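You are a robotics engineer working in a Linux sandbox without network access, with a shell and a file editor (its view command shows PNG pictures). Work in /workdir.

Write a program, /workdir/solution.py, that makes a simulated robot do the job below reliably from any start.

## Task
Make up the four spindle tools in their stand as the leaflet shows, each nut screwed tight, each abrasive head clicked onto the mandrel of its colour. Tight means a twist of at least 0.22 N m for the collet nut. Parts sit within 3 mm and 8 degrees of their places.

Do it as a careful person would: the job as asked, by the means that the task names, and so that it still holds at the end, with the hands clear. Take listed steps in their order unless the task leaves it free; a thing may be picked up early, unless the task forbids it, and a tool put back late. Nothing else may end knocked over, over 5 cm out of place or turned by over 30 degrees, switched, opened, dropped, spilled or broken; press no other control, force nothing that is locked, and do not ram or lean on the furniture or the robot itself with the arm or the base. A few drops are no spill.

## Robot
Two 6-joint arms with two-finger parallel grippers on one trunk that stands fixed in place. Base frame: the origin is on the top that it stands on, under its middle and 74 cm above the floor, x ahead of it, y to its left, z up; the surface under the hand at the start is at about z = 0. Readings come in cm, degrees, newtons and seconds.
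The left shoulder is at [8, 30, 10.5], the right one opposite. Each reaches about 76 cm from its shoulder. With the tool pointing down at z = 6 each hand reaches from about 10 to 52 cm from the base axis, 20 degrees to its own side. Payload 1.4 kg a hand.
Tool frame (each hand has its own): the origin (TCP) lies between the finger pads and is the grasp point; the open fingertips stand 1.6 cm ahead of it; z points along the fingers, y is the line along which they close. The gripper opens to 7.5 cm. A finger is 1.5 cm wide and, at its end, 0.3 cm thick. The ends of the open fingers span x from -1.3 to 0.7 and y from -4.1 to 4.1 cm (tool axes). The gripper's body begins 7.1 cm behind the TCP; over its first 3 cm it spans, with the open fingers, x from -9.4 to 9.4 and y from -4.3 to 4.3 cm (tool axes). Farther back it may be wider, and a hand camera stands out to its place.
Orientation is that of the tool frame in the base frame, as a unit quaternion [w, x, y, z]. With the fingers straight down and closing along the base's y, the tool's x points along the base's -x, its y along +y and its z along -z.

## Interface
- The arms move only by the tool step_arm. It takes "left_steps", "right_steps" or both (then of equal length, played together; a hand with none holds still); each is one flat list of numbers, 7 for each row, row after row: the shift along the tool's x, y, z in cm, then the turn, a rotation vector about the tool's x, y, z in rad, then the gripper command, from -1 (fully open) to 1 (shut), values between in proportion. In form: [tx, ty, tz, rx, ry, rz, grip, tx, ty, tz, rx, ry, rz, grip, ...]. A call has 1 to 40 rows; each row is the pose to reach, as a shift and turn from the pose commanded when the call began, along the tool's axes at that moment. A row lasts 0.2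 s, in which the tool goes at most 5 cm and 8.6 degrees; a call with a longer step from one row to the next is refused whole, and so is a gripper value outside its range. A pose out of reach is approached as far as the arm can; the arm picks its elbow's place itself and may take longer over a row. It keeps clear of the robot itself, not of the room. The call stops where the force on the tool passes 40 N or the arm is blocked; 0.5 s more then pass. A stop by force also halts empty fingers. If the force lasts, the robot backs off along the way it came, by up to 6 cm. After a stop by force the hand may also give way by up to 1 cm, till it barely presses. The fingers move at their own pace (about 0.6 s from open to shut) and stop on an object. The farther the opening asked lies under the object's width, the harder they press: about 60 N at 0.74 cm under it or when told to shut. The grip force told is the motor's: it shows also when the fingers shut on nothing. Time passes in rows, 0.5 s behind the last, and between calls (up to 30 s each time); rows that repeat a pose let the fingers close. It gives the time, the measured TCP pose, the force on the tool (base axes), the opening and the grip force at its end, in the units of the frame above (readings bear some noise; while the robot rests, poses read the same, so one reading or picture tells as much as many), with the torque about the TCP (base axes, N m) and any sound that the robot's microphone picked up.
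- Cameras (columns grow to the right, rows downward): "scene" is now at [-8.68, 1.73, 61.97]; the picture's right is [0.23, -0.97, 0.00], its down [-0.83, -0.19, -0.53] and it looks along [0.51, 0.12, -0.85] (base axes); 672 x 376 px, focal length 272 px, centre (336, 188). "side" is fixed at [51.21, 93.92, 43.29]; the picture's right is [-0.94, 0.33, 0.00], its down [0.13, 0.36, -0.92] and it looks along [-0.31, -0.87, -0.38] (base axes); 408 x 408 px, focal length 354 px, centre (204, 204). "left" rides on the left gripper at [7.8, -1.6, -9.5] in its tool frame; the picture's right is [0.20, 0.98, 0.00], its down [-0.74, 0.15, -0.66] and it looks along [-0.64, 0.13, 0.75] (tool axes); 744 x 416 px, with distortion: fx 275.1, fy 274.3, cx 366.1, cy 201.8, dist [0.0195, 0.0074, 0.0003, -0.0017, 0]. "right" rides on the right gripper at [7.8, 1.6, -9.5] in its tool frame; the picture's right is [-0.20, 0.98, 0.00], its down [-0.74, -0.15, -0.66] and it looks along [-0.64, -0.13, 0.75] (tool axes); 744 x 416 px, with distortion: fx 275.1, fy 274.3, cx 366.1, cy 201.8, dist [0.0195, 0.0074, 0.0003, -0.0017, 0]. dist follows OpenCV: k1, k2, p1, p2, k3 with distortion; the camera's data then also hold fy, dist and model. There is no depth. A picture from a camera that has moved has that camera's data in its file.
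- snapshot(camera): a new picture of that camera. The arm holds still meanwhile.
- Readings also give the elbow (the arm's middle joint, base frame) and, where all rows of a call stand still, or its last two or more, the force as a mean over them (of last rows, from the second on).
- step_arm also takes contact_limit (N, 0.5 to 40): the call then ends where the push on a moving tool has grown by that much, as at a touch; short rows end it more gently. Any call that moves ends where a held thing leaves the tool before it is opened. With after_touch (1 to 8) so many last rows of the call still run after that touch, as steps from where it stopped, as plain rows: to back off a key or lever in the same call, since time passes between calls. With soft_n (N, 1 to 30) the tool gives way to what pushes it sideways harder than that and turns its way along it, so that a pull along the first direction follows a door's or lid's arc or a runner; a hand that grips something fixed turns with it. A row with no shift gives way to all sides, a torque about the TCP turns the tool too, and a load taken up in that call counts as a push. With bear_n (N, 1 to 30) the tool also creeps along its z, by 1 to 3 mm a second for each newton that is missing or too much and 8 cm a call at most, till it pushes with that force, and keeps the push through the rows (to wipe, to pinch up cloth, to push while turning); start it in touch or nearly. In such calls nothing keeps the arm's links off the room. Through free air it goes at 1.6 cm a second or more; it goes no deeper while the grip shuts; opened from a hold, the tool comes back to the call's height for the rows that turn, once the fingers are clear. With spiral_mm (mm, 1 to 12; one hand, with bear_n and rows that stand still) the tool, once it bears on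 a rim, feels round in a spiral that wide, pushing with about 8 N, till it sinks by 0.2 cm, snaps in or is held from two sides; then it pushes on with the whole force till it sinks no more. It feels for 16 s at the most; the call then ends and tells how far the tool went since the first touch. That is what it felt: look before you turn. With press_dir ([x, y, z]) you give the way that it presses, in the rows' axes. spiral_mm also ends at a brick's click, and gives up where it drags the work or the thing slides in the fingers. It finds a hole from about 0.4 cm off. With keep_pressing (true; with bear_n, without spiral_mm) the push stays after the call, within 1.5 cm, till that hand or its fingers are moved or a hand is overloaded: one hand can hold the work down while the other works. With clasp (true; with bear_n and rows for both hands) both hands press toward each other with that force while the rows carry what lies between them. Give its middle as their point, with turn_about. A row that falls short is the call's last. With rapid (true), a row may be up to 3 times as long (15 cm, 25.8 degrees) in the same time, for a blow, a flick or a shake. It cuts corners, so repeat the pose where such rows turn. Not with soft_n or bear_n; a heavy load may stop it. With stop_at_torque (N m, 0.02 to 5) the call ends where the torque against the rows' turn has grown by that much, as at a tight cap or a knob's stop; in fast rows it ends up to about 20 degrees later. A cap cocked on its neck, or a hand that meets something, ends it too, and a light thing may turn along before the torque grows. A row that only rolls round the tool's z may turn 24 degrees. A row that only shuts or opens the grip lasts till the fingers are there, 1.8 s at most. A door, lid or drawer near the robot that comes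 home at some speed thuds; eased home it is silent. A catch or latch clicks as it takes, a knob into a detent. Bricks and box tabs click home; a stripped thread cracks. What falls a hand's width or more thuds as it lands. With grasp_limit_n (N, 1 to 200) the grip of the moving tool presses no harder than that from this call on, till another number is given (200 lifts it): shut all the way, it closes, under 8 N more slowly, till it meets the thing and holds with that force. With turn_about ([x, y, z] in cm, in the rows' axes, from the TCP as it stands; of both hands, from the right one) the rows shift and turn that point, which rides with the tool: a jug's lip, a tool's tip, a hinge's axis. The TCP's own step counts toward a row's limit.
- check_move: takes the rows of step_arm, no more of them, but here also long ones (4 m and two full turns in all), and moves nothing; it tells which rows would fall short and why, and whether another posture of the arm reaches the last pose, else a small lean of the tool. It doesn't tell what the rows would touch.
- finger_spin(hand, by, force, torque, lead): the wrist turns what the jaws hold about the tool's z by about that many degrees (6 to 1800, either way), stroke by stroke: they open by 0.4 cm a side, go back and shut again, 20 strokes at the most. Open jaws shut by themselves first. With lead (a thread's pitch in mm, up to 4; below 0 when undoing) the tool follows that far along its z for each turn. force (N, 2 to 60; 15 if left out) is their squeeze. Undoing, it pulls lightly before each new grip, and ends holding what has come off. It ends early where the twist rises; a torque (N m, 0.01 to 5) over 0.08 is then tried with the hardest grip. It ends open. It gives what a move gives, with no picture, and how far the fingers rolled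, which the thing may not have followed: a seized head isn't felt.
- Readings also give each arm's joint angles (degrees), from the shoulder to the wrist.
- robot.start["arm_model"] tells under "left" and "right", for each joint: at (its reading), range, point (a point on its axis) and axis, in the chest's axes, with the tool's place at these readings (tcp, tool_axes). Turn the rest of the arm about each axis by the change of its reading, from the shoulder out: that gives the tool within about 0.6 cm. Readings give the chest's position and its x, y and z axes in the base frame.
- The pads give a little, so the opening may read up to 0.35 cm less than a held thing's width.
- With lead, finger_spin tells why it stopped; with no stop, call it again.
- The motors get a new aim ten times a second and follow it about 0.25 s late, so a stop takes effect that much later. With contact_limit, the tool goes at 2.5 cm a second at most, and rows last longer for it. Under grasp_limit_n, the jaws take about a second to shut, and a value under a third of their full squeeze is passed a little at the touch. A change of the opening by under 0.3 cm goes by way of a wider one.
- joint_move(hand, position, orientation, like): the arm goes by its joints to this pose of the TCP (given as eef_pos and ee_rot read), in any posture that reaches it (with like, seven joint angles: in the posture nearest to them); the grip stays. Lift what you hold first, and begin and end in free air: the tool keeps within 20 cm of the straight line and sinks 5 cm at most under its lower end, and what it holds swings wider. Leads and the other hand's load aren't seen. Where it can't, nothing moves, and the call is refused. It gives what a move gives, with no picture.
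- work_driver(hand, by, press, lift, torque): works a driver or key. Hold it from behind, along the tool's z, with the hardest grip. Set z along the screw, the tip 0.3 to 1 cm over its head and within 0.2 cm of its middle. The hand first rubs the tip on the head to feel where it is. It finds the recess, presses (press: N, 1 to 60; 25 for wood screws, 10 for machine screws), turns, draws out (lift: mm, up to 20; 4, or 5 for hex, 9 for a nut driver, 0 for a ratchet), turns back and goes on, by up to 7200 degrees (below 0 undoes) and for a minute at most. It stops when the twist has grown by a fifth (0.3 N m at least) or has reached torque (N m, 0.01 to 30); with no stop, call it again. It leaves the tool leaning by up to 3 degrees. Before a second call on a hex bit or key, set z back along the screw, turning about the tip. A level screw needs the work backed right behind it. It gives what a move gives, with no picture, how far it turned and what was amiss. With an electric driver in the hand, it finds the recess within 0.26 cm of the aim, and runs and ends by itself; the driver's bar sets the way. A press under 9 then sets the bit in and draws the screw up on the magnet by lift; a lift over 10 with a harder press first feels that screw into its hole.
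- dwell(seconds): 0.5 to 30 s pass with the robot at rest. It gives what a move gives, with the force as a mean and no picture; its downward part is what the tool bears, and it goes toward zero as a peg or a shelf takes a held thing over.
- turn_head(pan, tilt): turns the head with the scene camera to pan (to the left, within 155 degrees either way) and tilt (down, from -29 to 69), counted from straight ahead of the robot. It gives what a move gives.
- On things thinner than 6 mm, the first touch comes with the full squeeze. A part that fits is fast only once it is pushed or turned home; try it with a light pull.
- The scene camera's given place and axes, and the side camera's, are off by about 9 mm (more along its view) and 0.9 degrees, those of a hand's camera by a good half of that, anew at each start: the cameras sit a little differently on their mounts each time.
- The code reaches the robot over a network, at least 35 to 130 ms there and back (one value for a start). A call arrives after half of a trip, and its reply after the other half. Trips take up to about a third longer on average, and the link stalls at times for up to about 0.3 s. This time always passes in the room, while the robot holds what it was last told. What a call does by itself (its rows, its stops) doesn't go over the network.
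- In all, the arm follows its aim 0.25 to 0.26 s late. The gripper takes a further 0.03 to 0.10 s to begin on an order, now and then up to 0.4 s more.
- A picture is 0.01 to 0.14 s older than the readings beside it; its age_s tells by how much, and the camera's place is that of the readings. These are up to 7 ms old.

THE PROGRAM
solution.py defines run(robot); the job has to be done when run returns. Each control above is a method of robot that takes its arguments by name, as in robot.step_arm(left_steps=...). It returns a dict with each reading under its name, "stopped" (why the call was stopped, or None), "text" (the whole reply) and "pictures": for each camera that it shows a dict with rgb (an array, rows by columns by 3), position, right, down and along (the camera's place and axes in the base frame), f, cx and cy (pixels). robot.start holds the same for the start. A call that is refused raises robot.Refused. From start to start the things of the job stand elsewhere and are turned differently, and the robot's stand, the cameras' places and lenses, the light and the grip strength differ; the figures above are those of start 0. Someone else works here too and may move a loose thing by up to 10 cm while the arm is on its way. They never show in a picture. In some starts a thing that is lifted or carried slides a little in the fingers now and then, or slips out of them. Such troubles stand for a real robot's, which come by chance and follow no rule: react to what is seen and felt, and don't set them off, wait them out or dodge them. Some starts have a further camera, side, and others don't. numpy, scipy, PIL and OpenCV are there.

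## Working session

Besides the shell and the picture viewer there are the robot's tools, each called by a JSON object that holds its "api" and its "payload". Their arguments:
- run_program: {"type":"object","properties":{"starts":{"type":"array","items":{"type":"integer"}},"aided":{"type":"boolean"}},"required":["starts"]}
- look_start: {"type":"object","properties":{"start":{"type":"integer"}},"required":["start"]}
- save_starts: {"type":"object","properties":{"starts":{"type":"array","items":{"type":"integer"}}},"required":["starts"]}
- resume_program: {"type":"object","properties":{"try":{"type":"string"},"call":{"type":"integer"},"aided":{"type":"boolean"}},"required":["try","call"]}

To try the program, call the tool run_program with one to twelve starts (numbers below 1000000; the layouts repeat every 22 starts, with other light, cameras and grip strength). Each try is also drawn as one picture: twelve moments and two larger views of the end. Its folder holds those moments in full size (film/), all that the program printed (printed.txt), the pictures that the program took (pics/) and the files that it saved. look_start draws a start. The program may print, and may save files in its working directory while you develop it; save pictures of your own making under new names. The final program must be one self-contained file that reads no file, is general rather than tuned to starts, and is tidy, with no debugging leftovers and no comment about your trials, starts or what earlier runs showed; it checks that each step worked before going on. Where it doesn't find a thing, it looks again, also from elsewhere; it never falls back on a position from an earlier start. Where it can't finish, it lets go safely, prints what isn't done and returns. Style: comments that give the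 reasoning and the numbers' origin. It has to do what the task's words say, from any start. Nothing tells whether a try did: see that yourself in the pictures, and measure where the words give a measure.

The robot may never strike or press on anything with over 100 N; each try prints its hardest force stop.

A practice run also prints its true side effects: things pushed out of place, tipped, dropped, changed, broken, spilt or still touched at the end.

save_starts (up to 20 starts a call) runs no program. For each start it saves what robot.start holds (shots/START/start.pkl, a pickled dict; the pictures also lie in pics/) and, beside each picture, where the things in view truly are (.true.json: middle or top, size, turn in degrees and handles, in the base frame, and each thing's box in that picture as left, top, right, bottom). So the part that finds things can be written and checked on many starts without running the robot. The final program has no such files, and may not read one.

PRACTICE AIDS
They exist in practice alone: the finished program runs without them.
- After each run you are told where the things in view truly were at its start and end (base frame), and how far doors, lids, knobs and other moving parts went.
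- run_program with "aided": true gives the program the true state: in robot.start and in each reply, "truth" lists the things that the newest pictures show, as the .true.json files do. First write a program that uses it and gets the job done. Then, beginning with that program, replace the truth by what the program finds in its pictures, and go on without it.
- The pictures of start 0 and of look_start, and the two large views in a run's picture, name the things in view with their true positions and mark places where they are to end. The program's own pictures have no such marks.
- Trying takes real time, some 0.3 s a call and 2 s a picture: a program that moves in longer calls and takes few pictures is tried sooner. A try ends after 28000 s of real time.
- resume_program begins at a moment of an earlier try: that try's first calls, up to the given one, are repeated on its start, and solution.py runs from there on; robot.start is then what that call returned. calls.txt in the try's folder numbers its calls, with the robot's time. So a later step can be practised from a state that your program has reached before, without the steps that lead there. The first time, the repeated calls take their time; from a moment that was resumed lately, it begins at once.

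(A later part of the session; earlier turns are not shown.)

```bash
cd /workdir; cat dev.py; cat src/a_*.py src/b_*.py
```

```text
# ---- development harness (not part of the final program)
import pickle,time,traceback,os,sys
np.set_printoptions(precision=2,suppress=True,linewidth=170)
def pstr(T): return f"({T[0,3]:.2f},{T[1,3]:.2f},{T[2,3]:.2f}) t{tilt_of(T)/DEG:.1f} y{heading_of(T)/DEG:.1f}"
_LOG=open('log.txt','w')
def log(*a): print(*a,file=_LOG,flush=True)
def extra(r): return [l for l in r['text'].split('\n') if not l.startswith(('left_','right_','chest','head pan','t:')) and 'joints allow' not in l]
class Spy:
    Refused=None
    def __init__(s,robot): s.r=robot; s.start=robot.start; s.Refused=robot.Refused; s.n=0; s.t=0; s.calls=[]
    def __getattr__(s,name):
        def f(**k):
            r=getattr(s.r,name)(**k); s.n+=1; s.t=r.get('t',s.t)
            s.calls.append((name,{a:b for a,b in k.items()},{a:b for a,b in r.items() if a!='pictures'}))
            if name not in('snapshot','turn_head') and (r['stopped'] or extra(r)): log(f'  [{s.n}] {name}',{a:b for a,b in k.items() if 'steps' not in a},r['stopped'],extra(r))
            return r
        return f
def draw(w,v,s=1.,gamma=.75):
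    scene=w.frozen().stage(v); I=cv2.resize((255*(v.rgb[...,::-1]/255.)**gamma).astype(np.uint8),None,fx=s,fy=s,interpolation=cv2.INTER_CUBIC)
    o=v.outline(scene,[k for k,(b,_) in enumerate(scene) if b.kind!='robot'],5/s)
    if o is not None:
        for k in np.unique(o.index):
            for u in v.project(carry(scene[k][1],o.local[o.index==k])): cv2.circle(I,tuple(int(a) for a in ((u+.5)*s-.5)*16),10,(0,255,0),-1,cv2.LINE_AA,4)
    return I
_fit=World.fit; _pic=Driver.picture; _parts=Search.parts; JOB=None
def fit(s,view,bodies=None,fingers=False):
    real=s.cameras[view.camera] in s.slots; T0=view.pose.copy(); r=_fit(s,view,bodies,fingers)
    if real and not getattr(view,'logged',0):
        view.logged=1; d=as_step(inverse(T0)@view.pose)
        log(f"  [{getattr(view,'n',0)}] {view.camera} {'' if view.fitted else 'UNFIT'} {norm(d[:3]):.2f}/{norm(d[3:])/DEG:.2f}",' '.join(f"{b.kind[:3]}{'H' if b.holder else ''}{n}:{x:.2f}" for b,(n,x) in r.items() if n>25))
        cv2.imwrite(f"o{getattr(view,'n',0):04d}_{view.camera}.jpg",draw(s,view,1.5),[1,85])
    return r
def pic(s,camera): v=_pic(s,camera); v.n=s.robot.n; return v
def parts(s,kind,*a,**k):
    t=time.process_time(); F=_parts(s,kind,*a,**k)
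    log('  search',kind,f'{time.process_time()-t:.0f}s',' | '.join(f"({f.body.pose[0,3]:.0f},{f.body.pose[1,3]:.0f},{f.body.pose[2,3]:.1f}) t{tilt_of(f.body.pose)/DEG:.0f} g{f.gain:.0f} m{f.merit:.1f} s{f.share:.2f}" for f in F[:7])); return F
World.fit=fit; Driver.picture=pic; Search.parts=parts
class _P(pickle.Pickler):
    def persistent_id(s,o):
        if isinstance(o,Spy): return 'robot'
        if isinstance(o,Shape): return next((k for k,x in SHAPES.items() if x is o),None)
        if isinstance(o,type) and globals().get(o.__name__) is o: return 'class '+o.__name__
def checkpoint(job,name,views=False):
    V=job.views; job.views=V if views else []
    _P(open(f'{name}_{job.robot.n}.ck','wb')).dump(job); job.views=V; log(f'CHECKPOINT {name} call {job.robot.n} t={job.robot.t:.0f} cpu={time.process_time():.0f}')
def restore(f,robot):
    class U(pickle.Unpickler):
        def persistent_load(s,k): return robot if k=='robot' else globals()[k[6:]] if k.startswith('class ') else SHAPES[k]
    return U(open(f,'rb')).load()
def run(robot):
    spy=Spy(robot)
    try: main(spy)
    except Exception: print(traceback.format_exc()[-900:]); log(traceback.format_exc())
    pickle.dump(spy.calls,open('calls.pkl','wb')); print(f'calls {spy.n} t={spy.t:.0f} cpu={time.process_time():.0f}')
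import copy
import itertools
from types import SimpleNamespace

import cv2
import numpy as np
from scipy.spatial import ConvexHull
from scipy.spatial.transform import Rotation

# ---------------------------------------------------------------------------------------------
# Geometry. Lengths are in cm, angles in rad, poses are 4 x 4 matrices (or stacks of them).
# ---------------------------------------------------------------------------------------------

DEG = np.pi / 180
X, Y, Z = 0, 1, 2
UP = np.array([0., 0., 1.])


def norm(v):
    return np.linalg.norm(v, axis=-1)


def unit(v):
    return v / (norm(v)[..., None] + 1e-12)


def shift(v):
    v = np.asarray(v, float)
    pose = np.tile(np.eye(4), v.shape[:-1] + (1, 1))
    pose[..., :3, 3] = v
    return pose


def turn(axis, angle):
    angle = np.asarray(angle, float)
    pose = np.tile(np.eye(4), angle.shape + (1, 1))
    i, j = (axis + 1) % 3, (axis + 2) % 3
    pose[..., i, i] = pose[..., j, j] = np.cos(angle)
    pose[..., j, i] = np.sin(angle)
    pose[..., i, j] = -np.sin(angle)
    return pose


def as_pose(step):
    """The pose for a shift and a rotation vector, six numbers."""
    step = np.asarray(step, float)
    pose = shift(step[..., :3])
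    pose[..., :3, :3] = Rotation.from_rotvec(step[..., 3:]).as_matrix()
    return pose


def as_step(pose):
    return np.concatenate([place(pose), Rotation.from_matrix(pose[..., :3, :3]).as_rotvec()], -1)


def place(pose):
    return pose[..., :3, 3]


def axis_of(pose, axis=Z):
    return pose[..., :3, axis]


def inverse(pose):
    return np.linalg.inv(pose)


def carry(pose, points):
    return points @ np.swapaxes(pose[..., :3, :3], -1, -2) + place(pose)[..., None, :]


def nudged(pose, step):
    """The pose shifted, and turned about its own origin, along the axes that it is given in."""
    out = as_pose(step) @ shift(-place(pose)) @ pose
    out[..., :3, 3] += place(pose)
    return out


def laid_on(pose, other):
    """The pose brought to the other's origin and z axis by the least turn."""
    across = np.cross(axis_of(pose), axis_of(other))
    angle = np.arctan2(norm(across), axis_of(pose) @ axis_of(other))
    return nudged(pose, np.r_[place(other) - place(pose), unit(across) * angle])


def tilt_of(pose):
    return np.arccos(np.clip(pose[..., Z, Z], -1, 1))


def heading_of(pose):
    return np.arctan2(pose[..., Y, X], pose[..., X, X])


def twists(origin, axes=np.eye(3)):
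    """How unit shifts along, and turns about, three axes at an origin move space (6 x 6)."""
    return np.block([[axes, np.cross(origin, axes.T).T], [np.zeros((3, 3)), axes]])


def grid(*ranges):
    return [a.ravel() for a in np.meshgrid(*ranges, indexing='ij')]


# ---------------------------------------------------------------------------------------------
# The arm. Link lengths and joint ranges are those of robot.start["arm_model"], with the zeros
# and signs of the joints chosen so that one chain serves both arms.
# ---------------------------------------------------------------------------------------------

BASES = {'left': (6., 30., 0.), 'right': (6., -30., 0.)}
UPPER_ARM, FOREARM, FOREARM_RISE, WRIST = 26.4, 24.5, 6., 7.4
LINKS = shift([(0, 0, 0), (2, 0, 10.5), (0, 0, UPPER_ARM), (FOREARM, 0, FOREARM_RISE),
               (0, 0, -WRIST), (0, 0, 0)])
JOINT_AXES = (Z, Y, Y, Y, X, Z)
JOINT_LOW = np.array([-148, -88, -88, -178, -88, -118]) * DEG
JOINT_HIGH = np.array([148, 118, 85, -2, 88, 118]) * DEG
DOWN = turn(Y, np.pi)                       # a tool that points straight down
WRIST_TO_TOOL = DOWN @ shift((4.4, 0, 16.63))


def chain(joints):
    """The frames of the six joints and of the tool, from the arm's own base."""
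    frames, frame = [], np.eye(4)
    for k, axis in enumerate(JOINT_AXES):
        frame = frame @ LINKS[k] @ turn(axis, joints[..., k])
        frames.append(frame)
    return np.stack(frames + [frame @ WRIST_TO_TOOL], -3)


def solve_chain(tool):
    """The joints for a tool pose, elbow up; NaN where the wrist is out of reach."""
    wrist = tool @ inverse(WRIST_TO_TOOL)
    x, y, z = np.moveaxis(place(wrist), -1, 0)
    swing = np.arctan2(y, x)
    m = turn(Z, -swing) @ wrist
    pitch = np.arctan2(m[..., X, Z], m[..., Z, Z])
    out = np.hypot(x, y) - LINKS[1, X, 3] + WRIST * np.sin(pitch)
    up = z - LINKS[1, Z, 3] + WRIST * np.cos(pitch)
    span = np.hypot(out, up)
    cosine = (span**2 + UPPER_ARM**2 - FOREARM**2 - FOREARM_RISE**2) / (2 * span * UPPER_ARM)
    shoulder = np.arctan2(out, up) - np.arccos(np.where(abs(cosine) < 1, cosine, np.nan))
    fore = np.arctan2(out - UPPER_ARM * np.sin(shoulder), up - UPPER_ARM * np.cos(shoulder))
    fore = (fore - np.arctan2(FOREARM, FOREARM_RISE) + np.pi) % (2 * np.pi) - np.pi
    return np.stack([swing, shoulder, fore - shoulder, pitch - fore,
                     -np.arcsin(np.clip(m[..., Y, Z], -1, 1)),
                     np.arctan2(m[..., Y, X], m[..., Y, Y])], -1)


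def joint_room(joints):
    """How far the tightest joint is from its stop; negative out of reach."""
    return np.nan_to_num(np.minimum(joints - JOINT_LOW, JOINT_HIGH - joints).min(-1), nan=-1)


def joint_twists(frames):
    """How a unit turn of each joint moves space, one joint a row."""
    axes = np.stack([axis_of(frames[..., k, :, :], a) for k, a in enumerate(JOINT_AXES)], -2)
    return np.concatenate([np.cross(place(frames)[..., :6, :], axes), axes], -1)


def tip_moves(frames):
    """How a unit turn of each joint shifts the TCP: 3 x 6."""
    moves = joint_twists(frames)
    return (moves[:, :3] + np.cross(moves[:, 3:], place(frames[6]))).T


def gravity_torque(frames):
    """The torque on each joint in kg m, from rough masses at the elbow, wrist and hand."""
    moves, torque = joint_twists(frames), 0
    for k, mass, centre in ((2, 1., (0, 0, 0)), (3, 1.2, (0, 0, 0)), (6, 1., (-3.5, 0, -11))):
        point = carry(frames[..., k, :, :], np.array([centre], float))
        rise = (moves[..., :3] + np.cross(moves[..., 3:], point))[..., Z]
        torque = torque + mass * rise * (np.arange(6) < k) / 100
    return torque


# ---------------------------------------------------------------------------------------------
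# Colours. A pixel is divided by the table's colour in the same picture, which takes out the
# light and the camera's cast. Its three features are log brightness, red - green and
# blue - green, the last two compressed so that near-greys stay apart.
# ---------------------------------------------------------------------------------------------

# Mean and spread of the three features, measured on pictures of each material.
COLOURS = {
    'table':  ((0.00, 0.00, 0.00), (0.22, 0.25, 0.30)),
    'blue':   ((-0.70, -2.10, 2.70), (0.30, 0.30, 0.25)),
    'hole':   ((-2.00, -2.00, 2.50), (0.60, 0.80, 0.70)),
    'grey':   ((-0.15, -0.90, 1.90), (0.25, 0.35, 0.25)),
    'rail':   ((-0.95, -0.50, 1.80), (0.25, 0.45, 0.35)),
    'white':  ((0.15, -0.50, 1.30), (0.30, 0.40, 0.45)),
    'paper':  ((0.15, -0.25, 1.15), (0.28, 0.30, 0.35)),
    'wall':   ((0.00, -0.80, 1.65), (0.28, 0.35, 0.35)),
    'red':    ((-0.55, 3.70, 0.00), (0.40, 0.35, 1.00)),
    'azure':  ((-0.45, -2.20, 3.10), (0.45, 0.50, 0.35)),
    'yellow': ((-0.45, 2.30, -3.50), (0.35, 0.40, 0.30)),
    'shade':  ((-0.50, 0.00, 0.00), (0.40, 0.45, 0.60)),
    'steel':  ((-0.40, -0.40, 1.30), (0.40, 0.55, 0.70)),
    'black':  ((-1.20, -0.20, 1.40), (0.40, 0.60, 0.75)),
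    'brass':  ((-0.60, 2.30, -3.00), (0.35, 0.35, 0.35)),
    'brown':  ((-0.95, 2.90, -1.10), (0.45, 0.30, 0.60)),
    'felt':   ((0.00, 0.00, 0.00), (0.22, 0.25, 0.30)),     # just the table's colour
    'maroon': ((-0.50, 2.70, 1.80), (0.25, 0.25, 0.35)),
    'bore':   ((-1.00, -0.70, 1.80), (0.70, 0.55, 0.50)),
    'finger': ((-1.00, -0.20, 1.30), (0.45, 0.55, 0.70)),
    'robot':  ((0.00, 0.00, 0.00), (9.00, 9.00, 9.00)),     # anything; never used as evidence
}
MATERIAL = SimpleNamespace(**{name: k for k, name in enumerate(COLOURS)})
BINS = 36                                                   # 36 ** 3 cells fit in 16 bits
FEATURE_LOW, FEATURE_HIGH = np.array([-3., -4.3, -4.3]), np.array([1., 4.3, 4.3])


def colour_features(relative):
    light = relative.mean(-1, keepdims=True) + .05
    tint = (relative[..., [0, 2]] - relative[..., [1]]) / light
    return np.concatenate([np.log(light / 1.05), np.arcsinh(tint / .05)], -1)


def colour_cells(relative):
    scaled = (colour_features(relative) - FEATURE_LOW) / (FEATURE_HIGH - FEATURE_LOW)
    cell = np.clip(scaled * BINS, 0, BINS - 1).astype(np.uint16)
    return (cell[..., 0] * BINS + cell[..., 1]) * BINS + cell[..., 2]


def colour_odds():
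    """For each material and colour cell, the log odds against a colour drawn at random."""
    cells = np.stack(grid(*[(np.arange(BINS) + .5) / BINS] * 3), -1)
    features = FEATURE_LOW + cells * (FEATURE_HIGH - FEATURE_LOW)
    odds = np.array([(1 + (((features - mean) / spread) ** 2).sum(1) / 8) ** -5.5
                     for mean, spread in COLOURS.values()])     # Student's t: glints and blur
    return np.log(1 + odds / odds.mean(1, keepdims=True)).astype(np.float32)


ODDS = colour_odds()


# ---------------------------------------------------------------------------------------------
# Shapes, each a union of convex solids. All sizes were measured by fitting these very models
# to close pictures; they are good to about half a millimetre.
# ---------------------------------------------------------------------------------------------

class Solid:
    def __init__(self, points, material):
        self.points, self.material = np.array(points, float), getattr(MATERIAL, material)
        hull = ConvexHull(self.points)
        _, first, face = np.unique(hull.equations.round(4) + 0., axis=0,
                                   return_index=True, return_inverse=True)
        face = face.ravel()
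        self.planes = hull.equations[first]
        self.ball = ball_round(self.points)
        mine, corner = np.nonzero(face[:, None] < face[hull.neighbors])
        ends = hull.simplices[mine[:, None], (corner[:, None] + [1, 2]) % 3]
        self.edges = self.points[ends]
        self.flanks = self.planes[np.c_[face[mine], face[hull.neighbors[mine, corner]]], :3]


class Shape:
    def __init__(self, *solids):
        self.solids = solids
        self.points = np.vstack([s.points for s in solids])
        self.edges = np.vstack([s.edges for s in solids])
        self.flanks = np.vstack([s.flanks for s in solids])
        self.sharp = (self.flanks[:, 0] * self.flanks[:, 1]).sum(1) < np.cos(28 * DEG)
        self.ball = ball_round(self.points)
        self.height, self.radius = self.points[:, Z].max(), norm(self.points[:, :2]).max()
        self.probes = None


def ball_round(points):
    centre = (points.min(0) + points.max(0)) / 2
    return centre, norm(points - centre).max()


def box(xs, ys, zs, material):
    return Solid(list(itertools.product(xs, ys, zs)), material)


def lathe(profile, material, x=0., y=0., sides=24):
    """A turned solid from (radius, height) pairs; the polygon has the circle's mean radius."""
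    angles = np.arange(sides) * 2 * np.pi / sides
    ring = (1 + (np.pi / sides) ** 2 / 3) * np.c_[np.cos(angles), np.sin(angles)]
    return Solid([(x + r * c, y + r * s, z) for r, z in profile for c, s in ring], material)


def spot(radius, z, material, x=0., y=0.):
    """The mouth of a hole, drawn as a thin disc."""
    return lathe([(radius, z - .01), (radius, z + .005)], material, x, y)


STAND_TOP = 6.
STATIONS = (10.8, 3.6, -3.6, -10.8)         # the holes along the stand, from left to right
LABEL_COLOURS = ('white', 'red', 'azure', 'yellow')
RACK_SLOTS, RACK_FLOOR = (6.75, 2.25, -2.25, -6.75), .4
FLANGE_LOW, FLANGE_HIGH, CHUCK_TOP = 4.65, 6.17, 9.6


def stand_shape(labels):
    depth = (-3.18, 3.18)
    solids = [box(depth, (-15, 15), (5.5, STAND_TOP), 'grey'),
              box((-3.18, -2.9), (-15, 15), (2.15, STAND_TOP), 'grey')]
    for side in (-1, 1):
        rail = ((1.98, STAND_TOP), (1.98, 6.4), (2.2, 6.7), (3., 6.7), (3., STAND_TOP))
        solids += [Solid([(side * x, y, z) for x, z in rail for y in (-14.5, 14.5)], 'rail'),
                   box(depth, (side * 14.23, side * 15), (0, STAND_TOP), 'grey'),
                   box(depth, (side * 14.23, side * 17.2), (0, .4), 'grey')]
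        solids += [lathe([(.52, .4), (.52, .75)], 'rail', x, side * 16.2, 8) for x in (-2, 2)]
    for y, colour in zip(STATIONS, labels):
        solids += [spot(1.6, STAND_TOP, 'shade', 0, y),
                   box((-3.19, -3.17), (y - 3.25, y + 3.25), (2.94, 5.1), colour)]
    return Shape(*solids)


def strip_shape(half_width, half_length, pegs):
    return Shape(box((-half_width, half_width), (-half_length, half_length), (0, .78), 'blue'),
                 *[lathe([(.27, .78), (.27, 1.47)], 'steel', 0, y, 8) for y in pegs])


def chuck_shape():
    """The flange is a disc of radius 2.3 with flats 1.9 from the axis, facing along x."""
    arc = np.linspace(-1, 1, 9) * np.arcsin(1.9 / 2.3)
    flange = [(2.3 * np.sin(a), side * 2.3 * np.cos(a), z)
              for side in (-1, 1) for a in arc for z in (FLANGE_LOW, FLANGE_HIGH)]
    return Shape(lathe([(.84, 0), (1.55, FLANGE_LOW)], 'steel'), Solid(flange, 'black'),
                 lathe([(1.6, FLANGE_HIGH), (1.6, CHUCK_TOP)], 'steel'),
                 spot(1.3, CHUCK_TOP, 'bore'))


def mandrel_shape(colour):
    return Shape(lathe([(.49, 0), (.49, 7.2)], colour),
                 lathe([(.36, 7.2), (.36, 8), (.25, 8.22), (.1, 8.3)], 'steel', sides=12))


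def finger_shape(side):
    """A finger in the tool's axes, its pad in the plane y = 0."""
    def section(z, front, back, inner, outer, back_outer):
        return [(front, side * inner, z), (front, side * outer, z),
                (back, side * inner, z), (back, side * back_outer, z)]
    knuckle = section(-.64, .55, -2.51, .02, .65, .33)
    tip = section(1.66, .56, -.44, 0, .31, .31) + section(1.39, .5, -.82, 0, .31, .31)
    root = section(-5.26, .56, -7.02, .43, 2.53, 2.53) + section(-6, .56, -7.5, .43, 2.5, 2.5)
    heel = section(-3.2, -4.8, -5.2, .4, 1.6, 1.6) + section(-5, -5, -9.7, .3, 2.5, 2.6)
    return Shape(Solid(tip + knuckle, 'finger'), Solid(knuckle + root, 'finger'),
                 Solid(heel + section(-6, -5, -9.7, .3, 2.5, 2.6), 'robot'))


SHAPES = {
    'stand': stand_shape(LABEL_COLOURS),
    'leaflet': Shape(Solid([(x, y, z) for y in (-21, 21) for x, z in ((0, 0), (14.85, 25.7), (20, 0))],
                           'paper')),
    'block': Shape(box((-6.5, 6.5), (-6.5, 6.5), (0, 5.17), 'blue'),
                   *[spot(1.65, 5.17, 'hole', x, y) for x in (-3.6, 3.6) for y in (-3.6, 3.6)]),
    'rack': Shape(box((-1.8, 1.8), (-9, 9), (0, 2.96), 'blue')),
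    'long strip': strip_shape(2, 10.5, (-7.8, 0, 7.8)),
    'short strip': strip_shape(1.8, 9, RACK_SLOTS),
    'chuck': chuck_shape(),
    'collet': Shape(lathe([(.91, 0), (1.19, 1.2), (1.19, 3.1), (1.05, 3.3)], 'brass'),
                    spot(.6, 3.3, 'bore')),
    'nut': Shape(lathe([(2.11, 0), (2.11, 1.81), (1.8, 2.3)], 'black'), spot(.58, 2.3, 'bore')),
    'router bit': Shape(lathe([(.49, 0), (.49, 8.7), (.2, 9)], 'steel')),
    'red mandrel': mandrel_shape('red'),
    'blue mandrel': mandrel_shape('azure'),
    'yellow mandrel': mandrel_shape('yellow'),
    'flap wheel': Shape(lathe([(1, 0), (1, 1.48)], 'red'),
                        lathe([(2.18, 1.48), (2.18, 3.75)], 'brown'), spot(.88, 3.8, 'red')),
    'felt bob': Shape(lathe([(1.05, 0), (1.05, 1.38)], 'azure'),
                      lathe([(1.6, 1.38), (1.6, 3.5), (1.15, 4.4), (.5, 5)], 'felt')),
    'disc pad': Shape(lathe([(1, 0), (1, 1.7)], 'yellow'),
                      lathe([(1, 1.7), (2.5, 2.34), (2.5, 2.5)], 'yellow'),
                      lathe([(2.5, 2.5), (2.5, 3)], 'maroon')),
}
LANDMARKS = ('stand', 'block', 'rack', 'long strip', 'short strip')
SHANKS = {'white': 'router bit', 'red': 'red mandrel', 'azure': 'blue mandrel', 'yellow': 'yellow mandrel'}
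HEADS = {'red': 'flap wheel', 'azure': 'felt bob', 'yellow': 'disc pad'}
ROUND = ('collet', 'nut', *SHANKS.values(), *HEADS.values())
FINGERS = {side: finger_shape(side) for side in (-1, 1)}

# The rest of the robot, roughly and a little large: it only hides things. One shape a frame.
LIMBS = {
    0: Shape(lathe([(5, 0), (5, 14)], 'robot', 1, 0, 8)),
    1: Shape(box((-3.6, 3.6), (-4.2, 4.2), (-4, 30), 'robot')),
    2: Shape(box((-3.5, 28), (-4.2, 4.2), (-3, 9.5), 'robot')),
    3: Shape(box((-4, 4), (-4.5, 4.5), (-11, 4), 'robot'), box((3, 9.8), (-4, 4), (-10.6, -2.8), 'robot')),
    6: Shape(box((-9.8, 1.1), (-6.5, 6.5), (-9, -5.4), 'robot'),
             box((-9.6, -.8), (-3.6, 3.6), (-18, -9), 'robot')),
}
STALK = Shape(box((-2, 10), (-3.2, 3.2), (-13, -9), 'robot'))
FOOTINGS = Shape(Solid([(x + dx, dy, z) for x, z in ((0, 0), (-12, 50))       # the head's mast
                        for dx in (-2.5, 2.5) for dy in (-2.3, 2.3)], 'robot'),
                 lathe([(5.8, 0), (5.8, 4), (3.5, 10)], 'robot', sides=12),
                 *[box((x - 4.2, x + 4.2), (y - 10.2, y + 10.2), (0, .6), 'robot')
                   for x, y, _ in BASES.values()])


class Body:
    """A shape at a pose: in the base frame, or in the tool frame of the arm that holds it."""

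    def __init__(self, kind, pose, shape=None, holder=None):
        self.kind, self.pose, self.holder = kind, pose, holder
        self.shape = shape or SHAPES[kind]

    def nudge(self, step):
        moved = nudged(self.pose, step)
        # Pictures say nothing of how a round part is turned about its axis.
        self.pose = laid_on(self.pose, moved) if self.kind in ROUND else moved

    def middle(self, pose=None):
        return carry(self.pose if pose is None else pose, self.shape.ball[0][None])[0]
```

```bash
cd /workdir; cat src/c_*.py src/d_*.py
```

```text
# ---------------------------------------------------------------------------------------------
# Pictures, and what the models would look like in them.
# ---------------------------------------------------------------------------------------------

class Rays:
    """Rays from one eye, with the first surface that each meets: the table, or a body."""

    def __init__(self, eye, directions, scene=(), table=True):
        self.eye, self.directions = eye, directions
        sinking = (directions[:, Z] < -1e-3) & table
        self.depth = np.where(sinking, -eye[Z] / np.minimum(directions[:, Z], -1e-3), 1e3)
        self.material = np.full(len(directions), MATERIAL.table)
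        self.index = np.full(len(directions), -1)
        self.normal = np.tile(UP, (len(directions), 1))
        for index, (body, pose) in enumerate(scene):
            self.add(body.shape, pose, index)

    def add(self, shape, pose, index=0):
        def passing(eye, directions, centre, radius):
            offset = centre - eye
            along = directions @ offset
            return np.flatnonzero((offset @ offset - along**2 < radius**2) & (along > -radius))

        axes = pose[:3, :3]
        near = passing(self.eye, self.directions, place(pose) + axes @ shape.ball[0], shape.ball[1])
        if not len(near):
            return
        eye, directions = (self.eye - place(pose)) @ axes, self.directions[near] @ axes
        for solid in shape.solids:
            close = passing(eye, directions, *solid.ball)
            if not len(close):
                continue
            rate = directions[close] @ solid.planes[:, :3].T + 1e-12
            depth = -(solid.planes[:, :3] @ eye + solid.planes[:, 3]) / rate
            entries = np.where(rate < 0, depth, -1e9)
            entry, leave = entries.max(1), np.where(rate >= 0, depth, 1e9).min(1)
            hit = (0 < entry) & (entry < leave) & (entry < self.depth[near[close]])
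            rays = near[close[hit]]
            self.depth[rays], self.material[rays], self.index[rays] = entry[hit], solid.material, index
            self.normal[rays] = solid.planes[entries[hit].argmax(1), :3] @ axes.T

    def points(self):
        return self.eye + self.directions * self.depth[:, None]


class View:
    """One picture, with the arms' readings at the time. World.stage gives it its pose."""

    def __init__(self, camera, picture, postures):
        self.camera, self.postures = camera, postures
        self.rgb = np.ascontiguousarray(picture['rgb'], np.uint8)
        self.size = np.array(self.rgb.shape[1::-1])
        self.focal = np.array([picture['f'], picture.get('fy', picture['f'])])
        self.centre = np.array([picture['cx'], picture['cy']])
        self.lens = np.array(picture.get('dist', np.zeros(5)), float)
        self.told = shift(picture['position'])
        axes = np.transpose([picture[name] for name in ('right', 'down', 'along')])
        self.told[:3, :3] = Rotation.from_matrix(axes).as_matrix()
        self.pose, self.frames, self.cells, self.fitted = self.told, None, None, False

    def project(self, points):
        """Pixels of points; those behind the camera land far outside the picture."""
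        local = (points - place(self.pose)) @ self.pose[:3, :3]
        depth = np.maximum(local[..., Z], .3)
        x, y = np.clip(local[..., X] / depth, -3, 3), np.clip(local[..., Y] / depth, -3, 3)
        k1, k2, p1, p2 = self.lens[:4]
        square = x * x + y * y
        gain = 1 + square * (k1 + k2 * square) + 2 * (p1 * y + p2 * x)
        pixels = np.stack([x * gain + p2 * square, y * gain + p1 * square], -1)
        return np.where(local[..., Z:] > .3, pixels * self.focal + self.centre, -3000)

    def directions(self, pixels):
        matrix = np.vstack([np.c_[np.diag(self.focal), self.centre], UP])
        flat = cv2.undistortPoints(pixels.astype(float).reshape(-1, 1, 2), matrix, self.lens)[:, 0]
        return unit(np.c_[flat, np.ones(len(flat))] @ self.pose[:3, :3].T)

    def cast(self, pixels, scene):
        return Rays(place(self.pose), self.directions(pixels), scene)

    def lattice(self, stride):
        rows, columns = grid(*[np.arange(stride // 2, n, stride) for n in self.size[::-1]])
        return np.c_[columns, rows]

    def shows(self, pixels, margin=2):
        return ((pixels > margin) & (pixels < self.size - 1 - margin)).all(-1)

    def cells_at(self, pixels):
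        pixels = np.clip(pixels + .5, 0, self.size - 1).astype(np.int32)
        return self.cells[pixels[..., 1], pixels[..., 0]]

    def flow(self, points):
        """How the pixels of points move with a twist of space: n x 2 x 6."""
        moved = self.project(points[:, None] + .01 * np.eye(3)) - self.project(points)[:, None]
        by_shift = np.swapaxes(moved, 1, 2) / .01
        return np.concatenate([by_shift, np.cross(points[:, None], by_shift)], -1)

    def outline(self, scene, wanted, spacing):
        """Evenly spaced points on the visible edges of some bodies, with what lies each side."""
        eye, found = place(self.pose), []
        for index in wanted:
            body, pose = scene[index]
            local_eye = (eye - place(pose)) @ pose[:3, :3]
            facing = np.einsum('efk,ek->ef', body.shape.flanks, local_eye - body.shape.edges[:, 0]) > 0
            edges = body.shape.edges[facing.any(1) & (body.shape.sharp | ~facing.all(1))]
            # Long edges are cut into pieces of 2 cm, since near pieces look longer than far ones.
            pieces = np.ceil(norm(edges[:, 1] - edges[:, 0]) / 2).astype(int)
            edge = np.repeat(np.arange(len(edges)), pieces)
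            run = (edges[edge, 1] - edges[edge, 0]) / pieces[edge, None]
            start = edges[edge, 0] + run * (np.arange(len(edge)) - np.searchsorted(edge, edge))[:, None]
            sight = start + run / 2 - local_eye
            count = norm(np.cross(run, sight)) / np.maximum(norm(sight), 4)**2 * self.focal[0] / spacing
            marks = np.arange(.5, count.sum())
            k = np.searchsorted(count.cumsum(), marks)
            points = start[k] + run[k] * ((count.cumsum()[k] - marks) / count[k])[:, None]
            found.append((np.full(len(k), index), points, carry(pose, points),
                          carry(pose, points + .01 * unit(run[k]))))
        index, local, points, ahead = map(np.concatenate, zip(*found))
        pixels = self.project(points)
        keep = np.flatnonzero(self.shows(pixels, 5))
        if not len(keep):
            return None
        normals = unit(self.project(ahead[keep]) - pixels[keep])[:, ::-1] * (1, -1)
        beside = self.directions(np.vstack([pixels[keep] - 1.5 * normals, pixels[keep] + 1.5 * normals]))
        rays = Rays(eye, np.vstack([unit(points[keep] - eye), beside]), scene)
        behind = norm(points[keep] - eye) - rays.depth.reshape(3, -1)
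        sides, facets = rays.material.reshape(3, -1)[1:], rays.normal.reshape(3, -1, 3)[1:]
        visible = (behind[0] < .04) & (behind.max(0) < 1.2) & (sides != MATERIAL.robot).all(0)
        visible &= (sides[0] != sides[1]) | ((facets[0] * facets[1]).sum(1) < .7)
        keep = keep[visible]
        if not len(keep):
            return None
        return SimpleNamespace(index=index[keep], local=local[keep], normals=normals[visible],
                               sides=sides[:, visible])

    def edges_near(self, pixels, outline, doubt):
        """For each outline point, the likeliest edge along its normal: offset and quality."""
        offsets = np.arange(-1, 1.001, 1 / 32) * 16
        offsets = offsets[abs(offsets) <= min(2.5 * doubt.max(), 13) + 3]
        line = pixels[:, None] + offsets[:, None] * outline.normals[:, None]
        along = outline.normals[:, None, ::-1] * (1, -1)
        # Three lines average the grain, and the square root evens it between dark and bright.
        profile = np.mean([cv2.remap(self.rgb, (line + k * along).astype(np.float32), None, cv2.INTER_LINEAR,
                                     borderMode=cv2.BORDER_REPLICATE) for k in (-1, 0, 1)], 0)
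        profile = 12 * np.sqrt(profile + 8)
        slope = norm(profile[:, 2:] - profile[:, :-2])
        before, peak, after, offsets = slope[:, 2:-4], slope[:, 3:-3], slope[:, 4:-2], offsets[4:-4]
        cells = self.cells_at(line)
        fits = np.minimum(ODDS[outline.sides[0, :, None], cells[:, :-8]] / 2, 1)
        fits += np.minimum(ODDS[outline.sides[1, :, None], cells[:, 8:]] / 2, 1)
        quality = np.clip((peak - 3) / 10, 0, 1) * (.2 + .4 * fits) * (peak >= before) * (peak > after)
        best = (quality * np.exp(-.5 * (offsets / doubt[:, None])**2)).argmax(1)
        before, peak, after, quality = [a[np.arange(len(best)), best] for a in (before, peak, after, quality)]
        fine = np.clip(.25 * (after - before) / (2 * peak - before - after + 1e-6), -.25, .25)
        return offsets[best] + fine, quality * (abs(offsets[best]) < 3 * doubt)


# ---------------------------------------------------------------------------------------------
# The world as believed: one Kalman filter over the errors of both arms and all cameras and the
# poses of all bodies. Every picture improves all of them.
# ---------------------------------------------------------------------------------------------

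CAMERA_MOUNTS = {                           # the task's figures, as shift and rotation vector
    'left': as_pose([7.77, -1.64, -9.49, -.5992, -.4875, 1.3048]),
    'right': as_pose([7.79, 1.64, -9.48, -.5138, -.6325, 1.6891]),
}


def spread(xy, z, tilt, yaw):
    return np.array([xy, xy, z, tilt * DEG, tilt * DEG, yaw * DEG])


class Arm:
    """An arm's readings, and the errors that lie between them and its true pose."""

    # Joint zeros; sag per kg m; play that changes as the joints move; base; camera mount.
    ZERO, SAG, PLAY, BASE, MOUNT = (slice(k, k + 6) for k in range(0, 30, 6))
    PLAY_SPREAD = np.array([.08, .08, .08, .13, .13, .13]) * DEG
    SPREAD = np.r_[np.array([.8, .5, .4, 3.5, 2.5, 3.5]) * DEG, np.array([0, .15, .25, 1, 1.5, 0]) * DEG,
                   PLAY_SPREAD, spread(.25, .15, .35, .2), spread(.45, .55, .35, .35)]
    # The zeros turn the hand by degrees, yet the task has the fingertips off by millimetres only:
    # the readings are shifted so that they are right with the hand straight down, 34 cm out.
    ZEROS_SHIFT = -tip_moves(chain(np.array([0, 24.6, -12.3, -12.3, 0, 0]) * DEG))

    def __init__(self, name):
        self.name, self.errors = name, np.zeros(30)
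        self.errors[self.ZERO] = np.array([0, .25, -.45, 0, 0, 0]) * DEG    # means of many fits
        self.errors[self.SAG] = np.array([0, -.43, -.8, -5.5, -9, 0]) * DEG
        self.errors[self.BASE] = .25, 0, 0, 0, -.9 * DEG, 0
        self.joints, self.width, self.load = None, None, None

    def read(self, reply):
        angles, side = reply[self.name + '_joint angles'], 1 if self.name == 'left' else -1
        joints = np.array([-side * angles[0], angles[1], angles[3] - 90, angles[4] - 90,
                           side * (angles[5] - 90), side * angles[6]]) * DEG
        # The angles are rounded to 0.1 degrees, 0.7 mm at the tool; its place is told more finely.
        frames = chain(joints)
        miss = np.array(reply[self.name + '_eef_pos']) - BASES[self.name] - place(frames[6])
        self.joints = joints + np.linalg.lstsq(tip_moves(frames), miss, rcond=None)[0]
        self.width = reply[self.name + '_gripper_width']

    def nudge(self, step):
        self.errors += step

    def base(self):
        return shift(BASES[self.name] + self.ZEROS_SHIFT @ self.errors[self.ZERO]) @ as_pose(self.errors[self.BASE])

    def mount(self):
        return nudged(CAMERA_MOUNTS[self.name], self.errors[self.MOUNT])

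    def bend(self, joints):
        errors = self.errors
        return errors[self.ZERO] + errors[self.PLAY] + errors[self.SAG] * gravity_torque(chain(joints))

    def frames(self, joints):
        return self.base() @ chain(joints + self.bend(joints))

    def tool(self, joints=None):
        """Where the tool truly is at these readings."""
        return self.frames(self.joints if joints is None else joints)[..., 6, :, :]

    def joints_for(self, tool):
        """The readings at which the tool is truly at this pose."""
        joints = solve_chain(inverse(self.base()) @ tool)
        return joints - self.bend(joints)

    def tool_twists(self, frames):
        """How each error moves the tool: 6 x 30."""
        by_joint = joint_twists(frames).T
        return np.hstack([by_joint + np.pad(self.ZEROS_SHIFT, ((0, 3), (0, 0))), by_joint * gravity_torque(frames),
                          by_joint, twists(place(self.base())), np.zeros((6, 6))])


class FixedCamera:
    """How the scene or side camera sits off the pose that it is said to have."""

    SPREAD = spread(.7, 1., .8, .8)

    def __init__(self):
        self.offset = np.eye(4)

    def nudge(self, step):
        self.offset = self.offset @ as_pose(step)


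class World:
    def __init__(self):
        self.slots, self.cov, self.bodies = {}, np.zeros((0, 0)), []
        self.arms = {name: Arm(name) for name in BASES}
        self.cameras = {**self.arms, 'scene': FixedCamera(), 'side': FixedCamera()}
        for camera in self.cameras.values():
            self.doubt(camera, camera.SPREAD)
        self.settled, self.table_colour = {}, {}
        self.random = np.random.default_rng(0)

    def doubt(self, owner, sigmas):
        """Forgets what is known of the owner's errors; they now have these spreads."""
        if owner not in self.slots:
            self.slots[owner] = len(self.cov) + np.arange(len(sigmas))
            self.cov = np.pad(self.cov, (0, len(sigmas)))
        slots = self.slots[owner]
        self.cov[slots] = self.cov[:, slots] = 0
        self.cov[slots, slots] = sigmas**2

    def add(self, body, sigmas):
        self.bodies.append(body)
        self.doubt(body, sigmas)
        return body

    def remove(self, body):
        self.bodies.remove(body)
        keep = np.delete(np.arange(len(self.cov)), self.slots.pop(body))
        self.cov = self.cov[np.ix_(keep, keep)]
        self.slots = {owner: np.searchsorted(keep, slots) for owner, slots in self.slots.items()}

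    def frozen(self):
        """A copy to try things out in: its cameras stay where each picture's fit left them."""
        twin = copy.copy(self)
        twin.slots, twin.cov, twin.bodies = {}, np.zeros((0, 0)), list(self.bodies)
        return twin

    def nudge(self, step):
        for owner, slots in self.slots.items():
            owner.nudge(step[slots])

    def loosen(self, arm, joints):
        """The play that a picture has shown holds nearby, and fades over some 15 degrees."""
        moved = norm(joints - self.settled.get(arm, joints))
        kept, slots = np.exp(-(moved + .02) / .25), self.slots[arm][Arm.PLAY]
        self.settled[arm] = joints
        arm.errors[Arm.PLAY] *= kept
        self.cov[slots] *= kept
        self.cov[:, slots] *= kept
        self.cov[slots, slots] += (1 - kept**2) * Arm.PLAY_SPREAD**2

    def other(self, arm):
        return next(other for other in self.arms.values() if other is not arm)

    def pose_of(self, body):
        return body.holder.tool() @ body.pose if body.holder else body.pose

    def view(self, camera, picture):
        """Wraps a picture, and sorts its pixels by their colour against the table's."""
        view = View(camera, picture, {arm: (arm.joints, arm.width) for arm in self.arms.values()})
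        pixels = view.lattice(12)
        rays = view.cast(pixels, self.stage(view))
        x, y, _ = rays.points().T
        smooth = cv2.GaussianBlur(view.rgb.astype(np.float32), (0, 0), .7)
        bare = smooth[pixels[:, 1], pixels[:, 0]][(rays.index < 0) & (0 < x) & (x < 60) & (abs(y) < 75)]
        # The table is the one warm, pale thing here: blue is 0.75 to 0.97 of red on every camera.
        red, green, blue = bare.T + 1
        bare = bare[(.7 * red < blue) & (blue < .97 * red) & (abs(green / red - .95) < .12) & (red > 60)]
        if len(bare) > 40 or camera not in self.table_colour:
            self.table_colour[camera] = np.median(bare, 0) if len(bare) else np.array([135., 127, 110])
        view.cells = colour_cells(smooth / self.table_colour[camera].astype(np.float32))
        return view

    def stage(self, view):
        """Sets the view's pose as now believed, and lists (body, pose) for all that it may show."""
        frames, camera = view.frames, self.cameras[view.camera]
        if camera in self.slots:
            frames = view.frames = {arm: arm.frames(joints) for arm, (joints, _) in view.postures.items()}
            view.pose = frames[camera][6] @ camera.mount() if camera in frames else view.told @ camera.offset
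        scene = [(b, frames[b.holder][6] @ b.pose if b.holder else b.pose) for b in self.bodies]
        scene.append((Body('robot', None, FOOTINGS), np.eye(4)))
        for arm, (_, width) in view.postures.items():
            tool = frames[arm][6]
            scene += [(Body('robot', None, shape), frames[arm][k]) for k, shape in LIMBS.items()]
            scene += [(Body('finger', None, shape, arm), tool @ shift((0, side * width / 2, 0)))
                      for side, shape in FINGERS.items()]
            if arm is not camera:
                scene.append((Body('robot', None, STALK), tool))
        return scene

    def sway(self, view, body, pose):
        """How each error in the filter moves a body against the view's camera: 6 x n."""
        moves, camera = np.zeros((6, len(self.cov))), self.cameras[view.camera]
        axes = view.frames[body.holder][6, :3, :3] if body.holder else np.eye(3)
        if body in self.slots:
            moves[:, self.slots[body]] = twists(place(pose), axes)
        if camera not in self.slots:
            return moves
        if body.holder:
            moves[:, self.slots[body.holder]] += body.holder.tool_twists(view.frames[body.holder])
        if camera in view.frames:
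            own = camera.tool_twists(view.frames[camera])
            own[:, Arm.MOUNT] = twists(place(view.pose), view.frames[camera][6, :3, :3])
        else:
            own = twists(place(view.pose), view.pose[:3, :3])
        moves[:, self.slots[camera]] -= own
        return moves

    def align(self, view, prior, scene, wanted):
        """A rough step that lays the bodies on their colours, by the cross-entropy method."""
        corners = np.vstack([view.project(carry(scene[k][1], scene[k][0].shape.points)) for k in wanted])
        pixels = view.lattice(1)
        pixels = pixels[((pixels >= corners.min(0)) & (pixels <= corners.max(0))).all(1)]
        pixels = pixels[self.random.permutation(len(pixels))[:12000]]
        if not len(pixels):
            return np.zeros(len(self.cov))
        rays = view.cast(pixels, scene)
        chosen = np.flatnonzero(np.isin(rays.index, wanted))[:500]
        if len(chosen) < 10:
            return np.zeros(len(self.cov))
        pixels, material = pixels[chosen], rays.material[chosen]
        sways = {k: self.sway(view, *scene[k]) for k in wanted}
        values, vectors = np.linalg.eigh(prior)
        root = vectors * np.sqrt(np.maximum(values, 0))
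        moves = np.vstack([flow @ sways[k] for flow, k in zip(view.flow(rays.points()[chosen]), rays.index[chosen])])
        # Only the few mixes of errors that move pixels much are worth a search.
        modes = np.linalg.svd(moves @ root, full_matrices=False)[2][:8]
        root, best = root @ modes.T, np.zeros(len(modes))
        moves, scatter = (moves @ root).T, 1.3 * np.eye(len(modes))
        for count in (2000, 700, 500, 400, 300, 300, 300):
            tries = best + self.random.normal(size=(count, len(best))) @ scatter.T
            cells = view.cells_at(pixels + (tries @ moves).reshape(count, -1, 2))
            score = np.clip(ODDS[material, cells] - ODDS[MATERIAL.table, cells], -4, 4).mean(1)
            elite = tries[np.argsort(.01 * (tries**2).sum(1) - score)[:30]]
            best, scatter = elite.mean(0), np.linalg.cholesky(1.5 * np.cov(elite.T) + 1e-5 * np.eye(len(best)))
        return root @ best

    def fit(self, view, bodies=None, fingers=False):
        """Learns from a picture. Returns, for each body in it, how many outline points show and
        the share of them that found their edge; nothing if the fixtures cannot be made to fit."""
        camera = self.cameras[view.camera]
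        if camera in view.postures and camera in self.slots:
            self.loosen(camera, view.postures[camera][0])
        for widening in (0, 0, .3, 1):
            prior = self.cov.copy()
            if camera in self.slots:
                prior[self.slots[camera], self.slots[camera]] += (widening * camera.SPREAD)**2
            seen, step, cov = self.match(view, prior, self.bodies if bodies is None else bodies, fingers)
            counts, shares = np.transpose([seen[b] for b in seen if b.kind in LANDMARKS] + [(0, 0)])
            unsure = camera in self.slots and prior[self.slots[camera], self.slots[camera]].max() > .15
            if counts @ shares >= (.7 if widening or unsure else .55) * counts.sum() - 30 * (not unsure):
                self.cov, view.fitted = cov, True
                return seen
            self.nudge(-step)
        self.stage(view)
        view.fitted = False
        return {}

    def match(self, view, prior, bodies, fingers):
        """One iterated Kalman update on edges, sought in a narrowing band round the outlines."""
        scene, total, cov, seen = self.stage(view), np.zeros(len(prior)), prior, {}
        wanted = [k for k, (body, _) in enumerate(scene) if body in bodies or
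                  (fingers and body.kind == 'finger' and body.holder.name == view.camera)]
        for stage in range(8):
            if stage in (0, 1, 3, 5):
                outline = view.outline(scene, wanted, 3.)
            if outline is None:
                self.nudge(-total)
                return {}, 0 * total, prior
            groups = {k: outline.index == k for k in np.unique(outline.index)}
            sways = {k: self.sway(view, *scene[k]) for k in groups}
            points, doubt = np.zeros_like(outline.local), np.zeros(len(outline.local))
            for k, own in groups.items():
                points[own] = carry(scene[k][1], outline.local[own])
            slopes = np.einsum('ni,nij->nj', outline.normals, view.flow(points))
            for k, own in groups.items():
                doubt[own] = abs((slopes[own] @ (sways[k] @ cov @ sways[k].T) * slopes[own]).sum(1))**.5
            if stage == 0:
                # Edges can be told apart only within a few pixels; colours reach farther.
                lost = [k for k, own in groups.items() if np.percentile(doubt[own], 80) > 3]
                step = self.align(view, prior, scene, lost) if lost else total
                band = min(doubt.max(), 3)
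            else:
                # In pixels: the grain, and a quarter of a millimetre for the models' errors.
                noise = np.hypot(.45, .025 * view.focal[0] / norm(points - place(view.pose)))
                doubt = np.hypot(band if stage < 4 else np.minimum(doubt, band), 1.6 * noise)
                offset, quality = view.edges_near(view.project(points), outline, doubt)
                # Neighbours on an edge share their error: about six count as one.
                weight = quality / (1 + (offset / doubt)**2)**2 / noise**2 / 6
                firm, pull, seen, band = np.zeros_like(cov), np.zeros_like(total), {}, .7 * band
                for k, own in groups.items():
                    share = np.mean((quality[own] > .25) & (abs(offset[own]) < 1.5 * doubt[own]))
                    seen[scene[k][0]] = own.sum(), share
                    weighted = slopes[own].T * weight[own] * min(1, (share / .4)**4)
                    firm += sways[k].T @ (weighted @ slopes[own]) @ sways[k]
                    pull += sways[k].T @ (weighted @ offset[own])
                cov = np.linalg.solve(np.eye(len(cov)) + prior @ firm, prior)
                step = cov @ (pull + firm @ total) - total
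            self.nudge(step)
            total, scene = total + step, self.stage(view)
        return seen, total, (cov + cov.T) / 2
```

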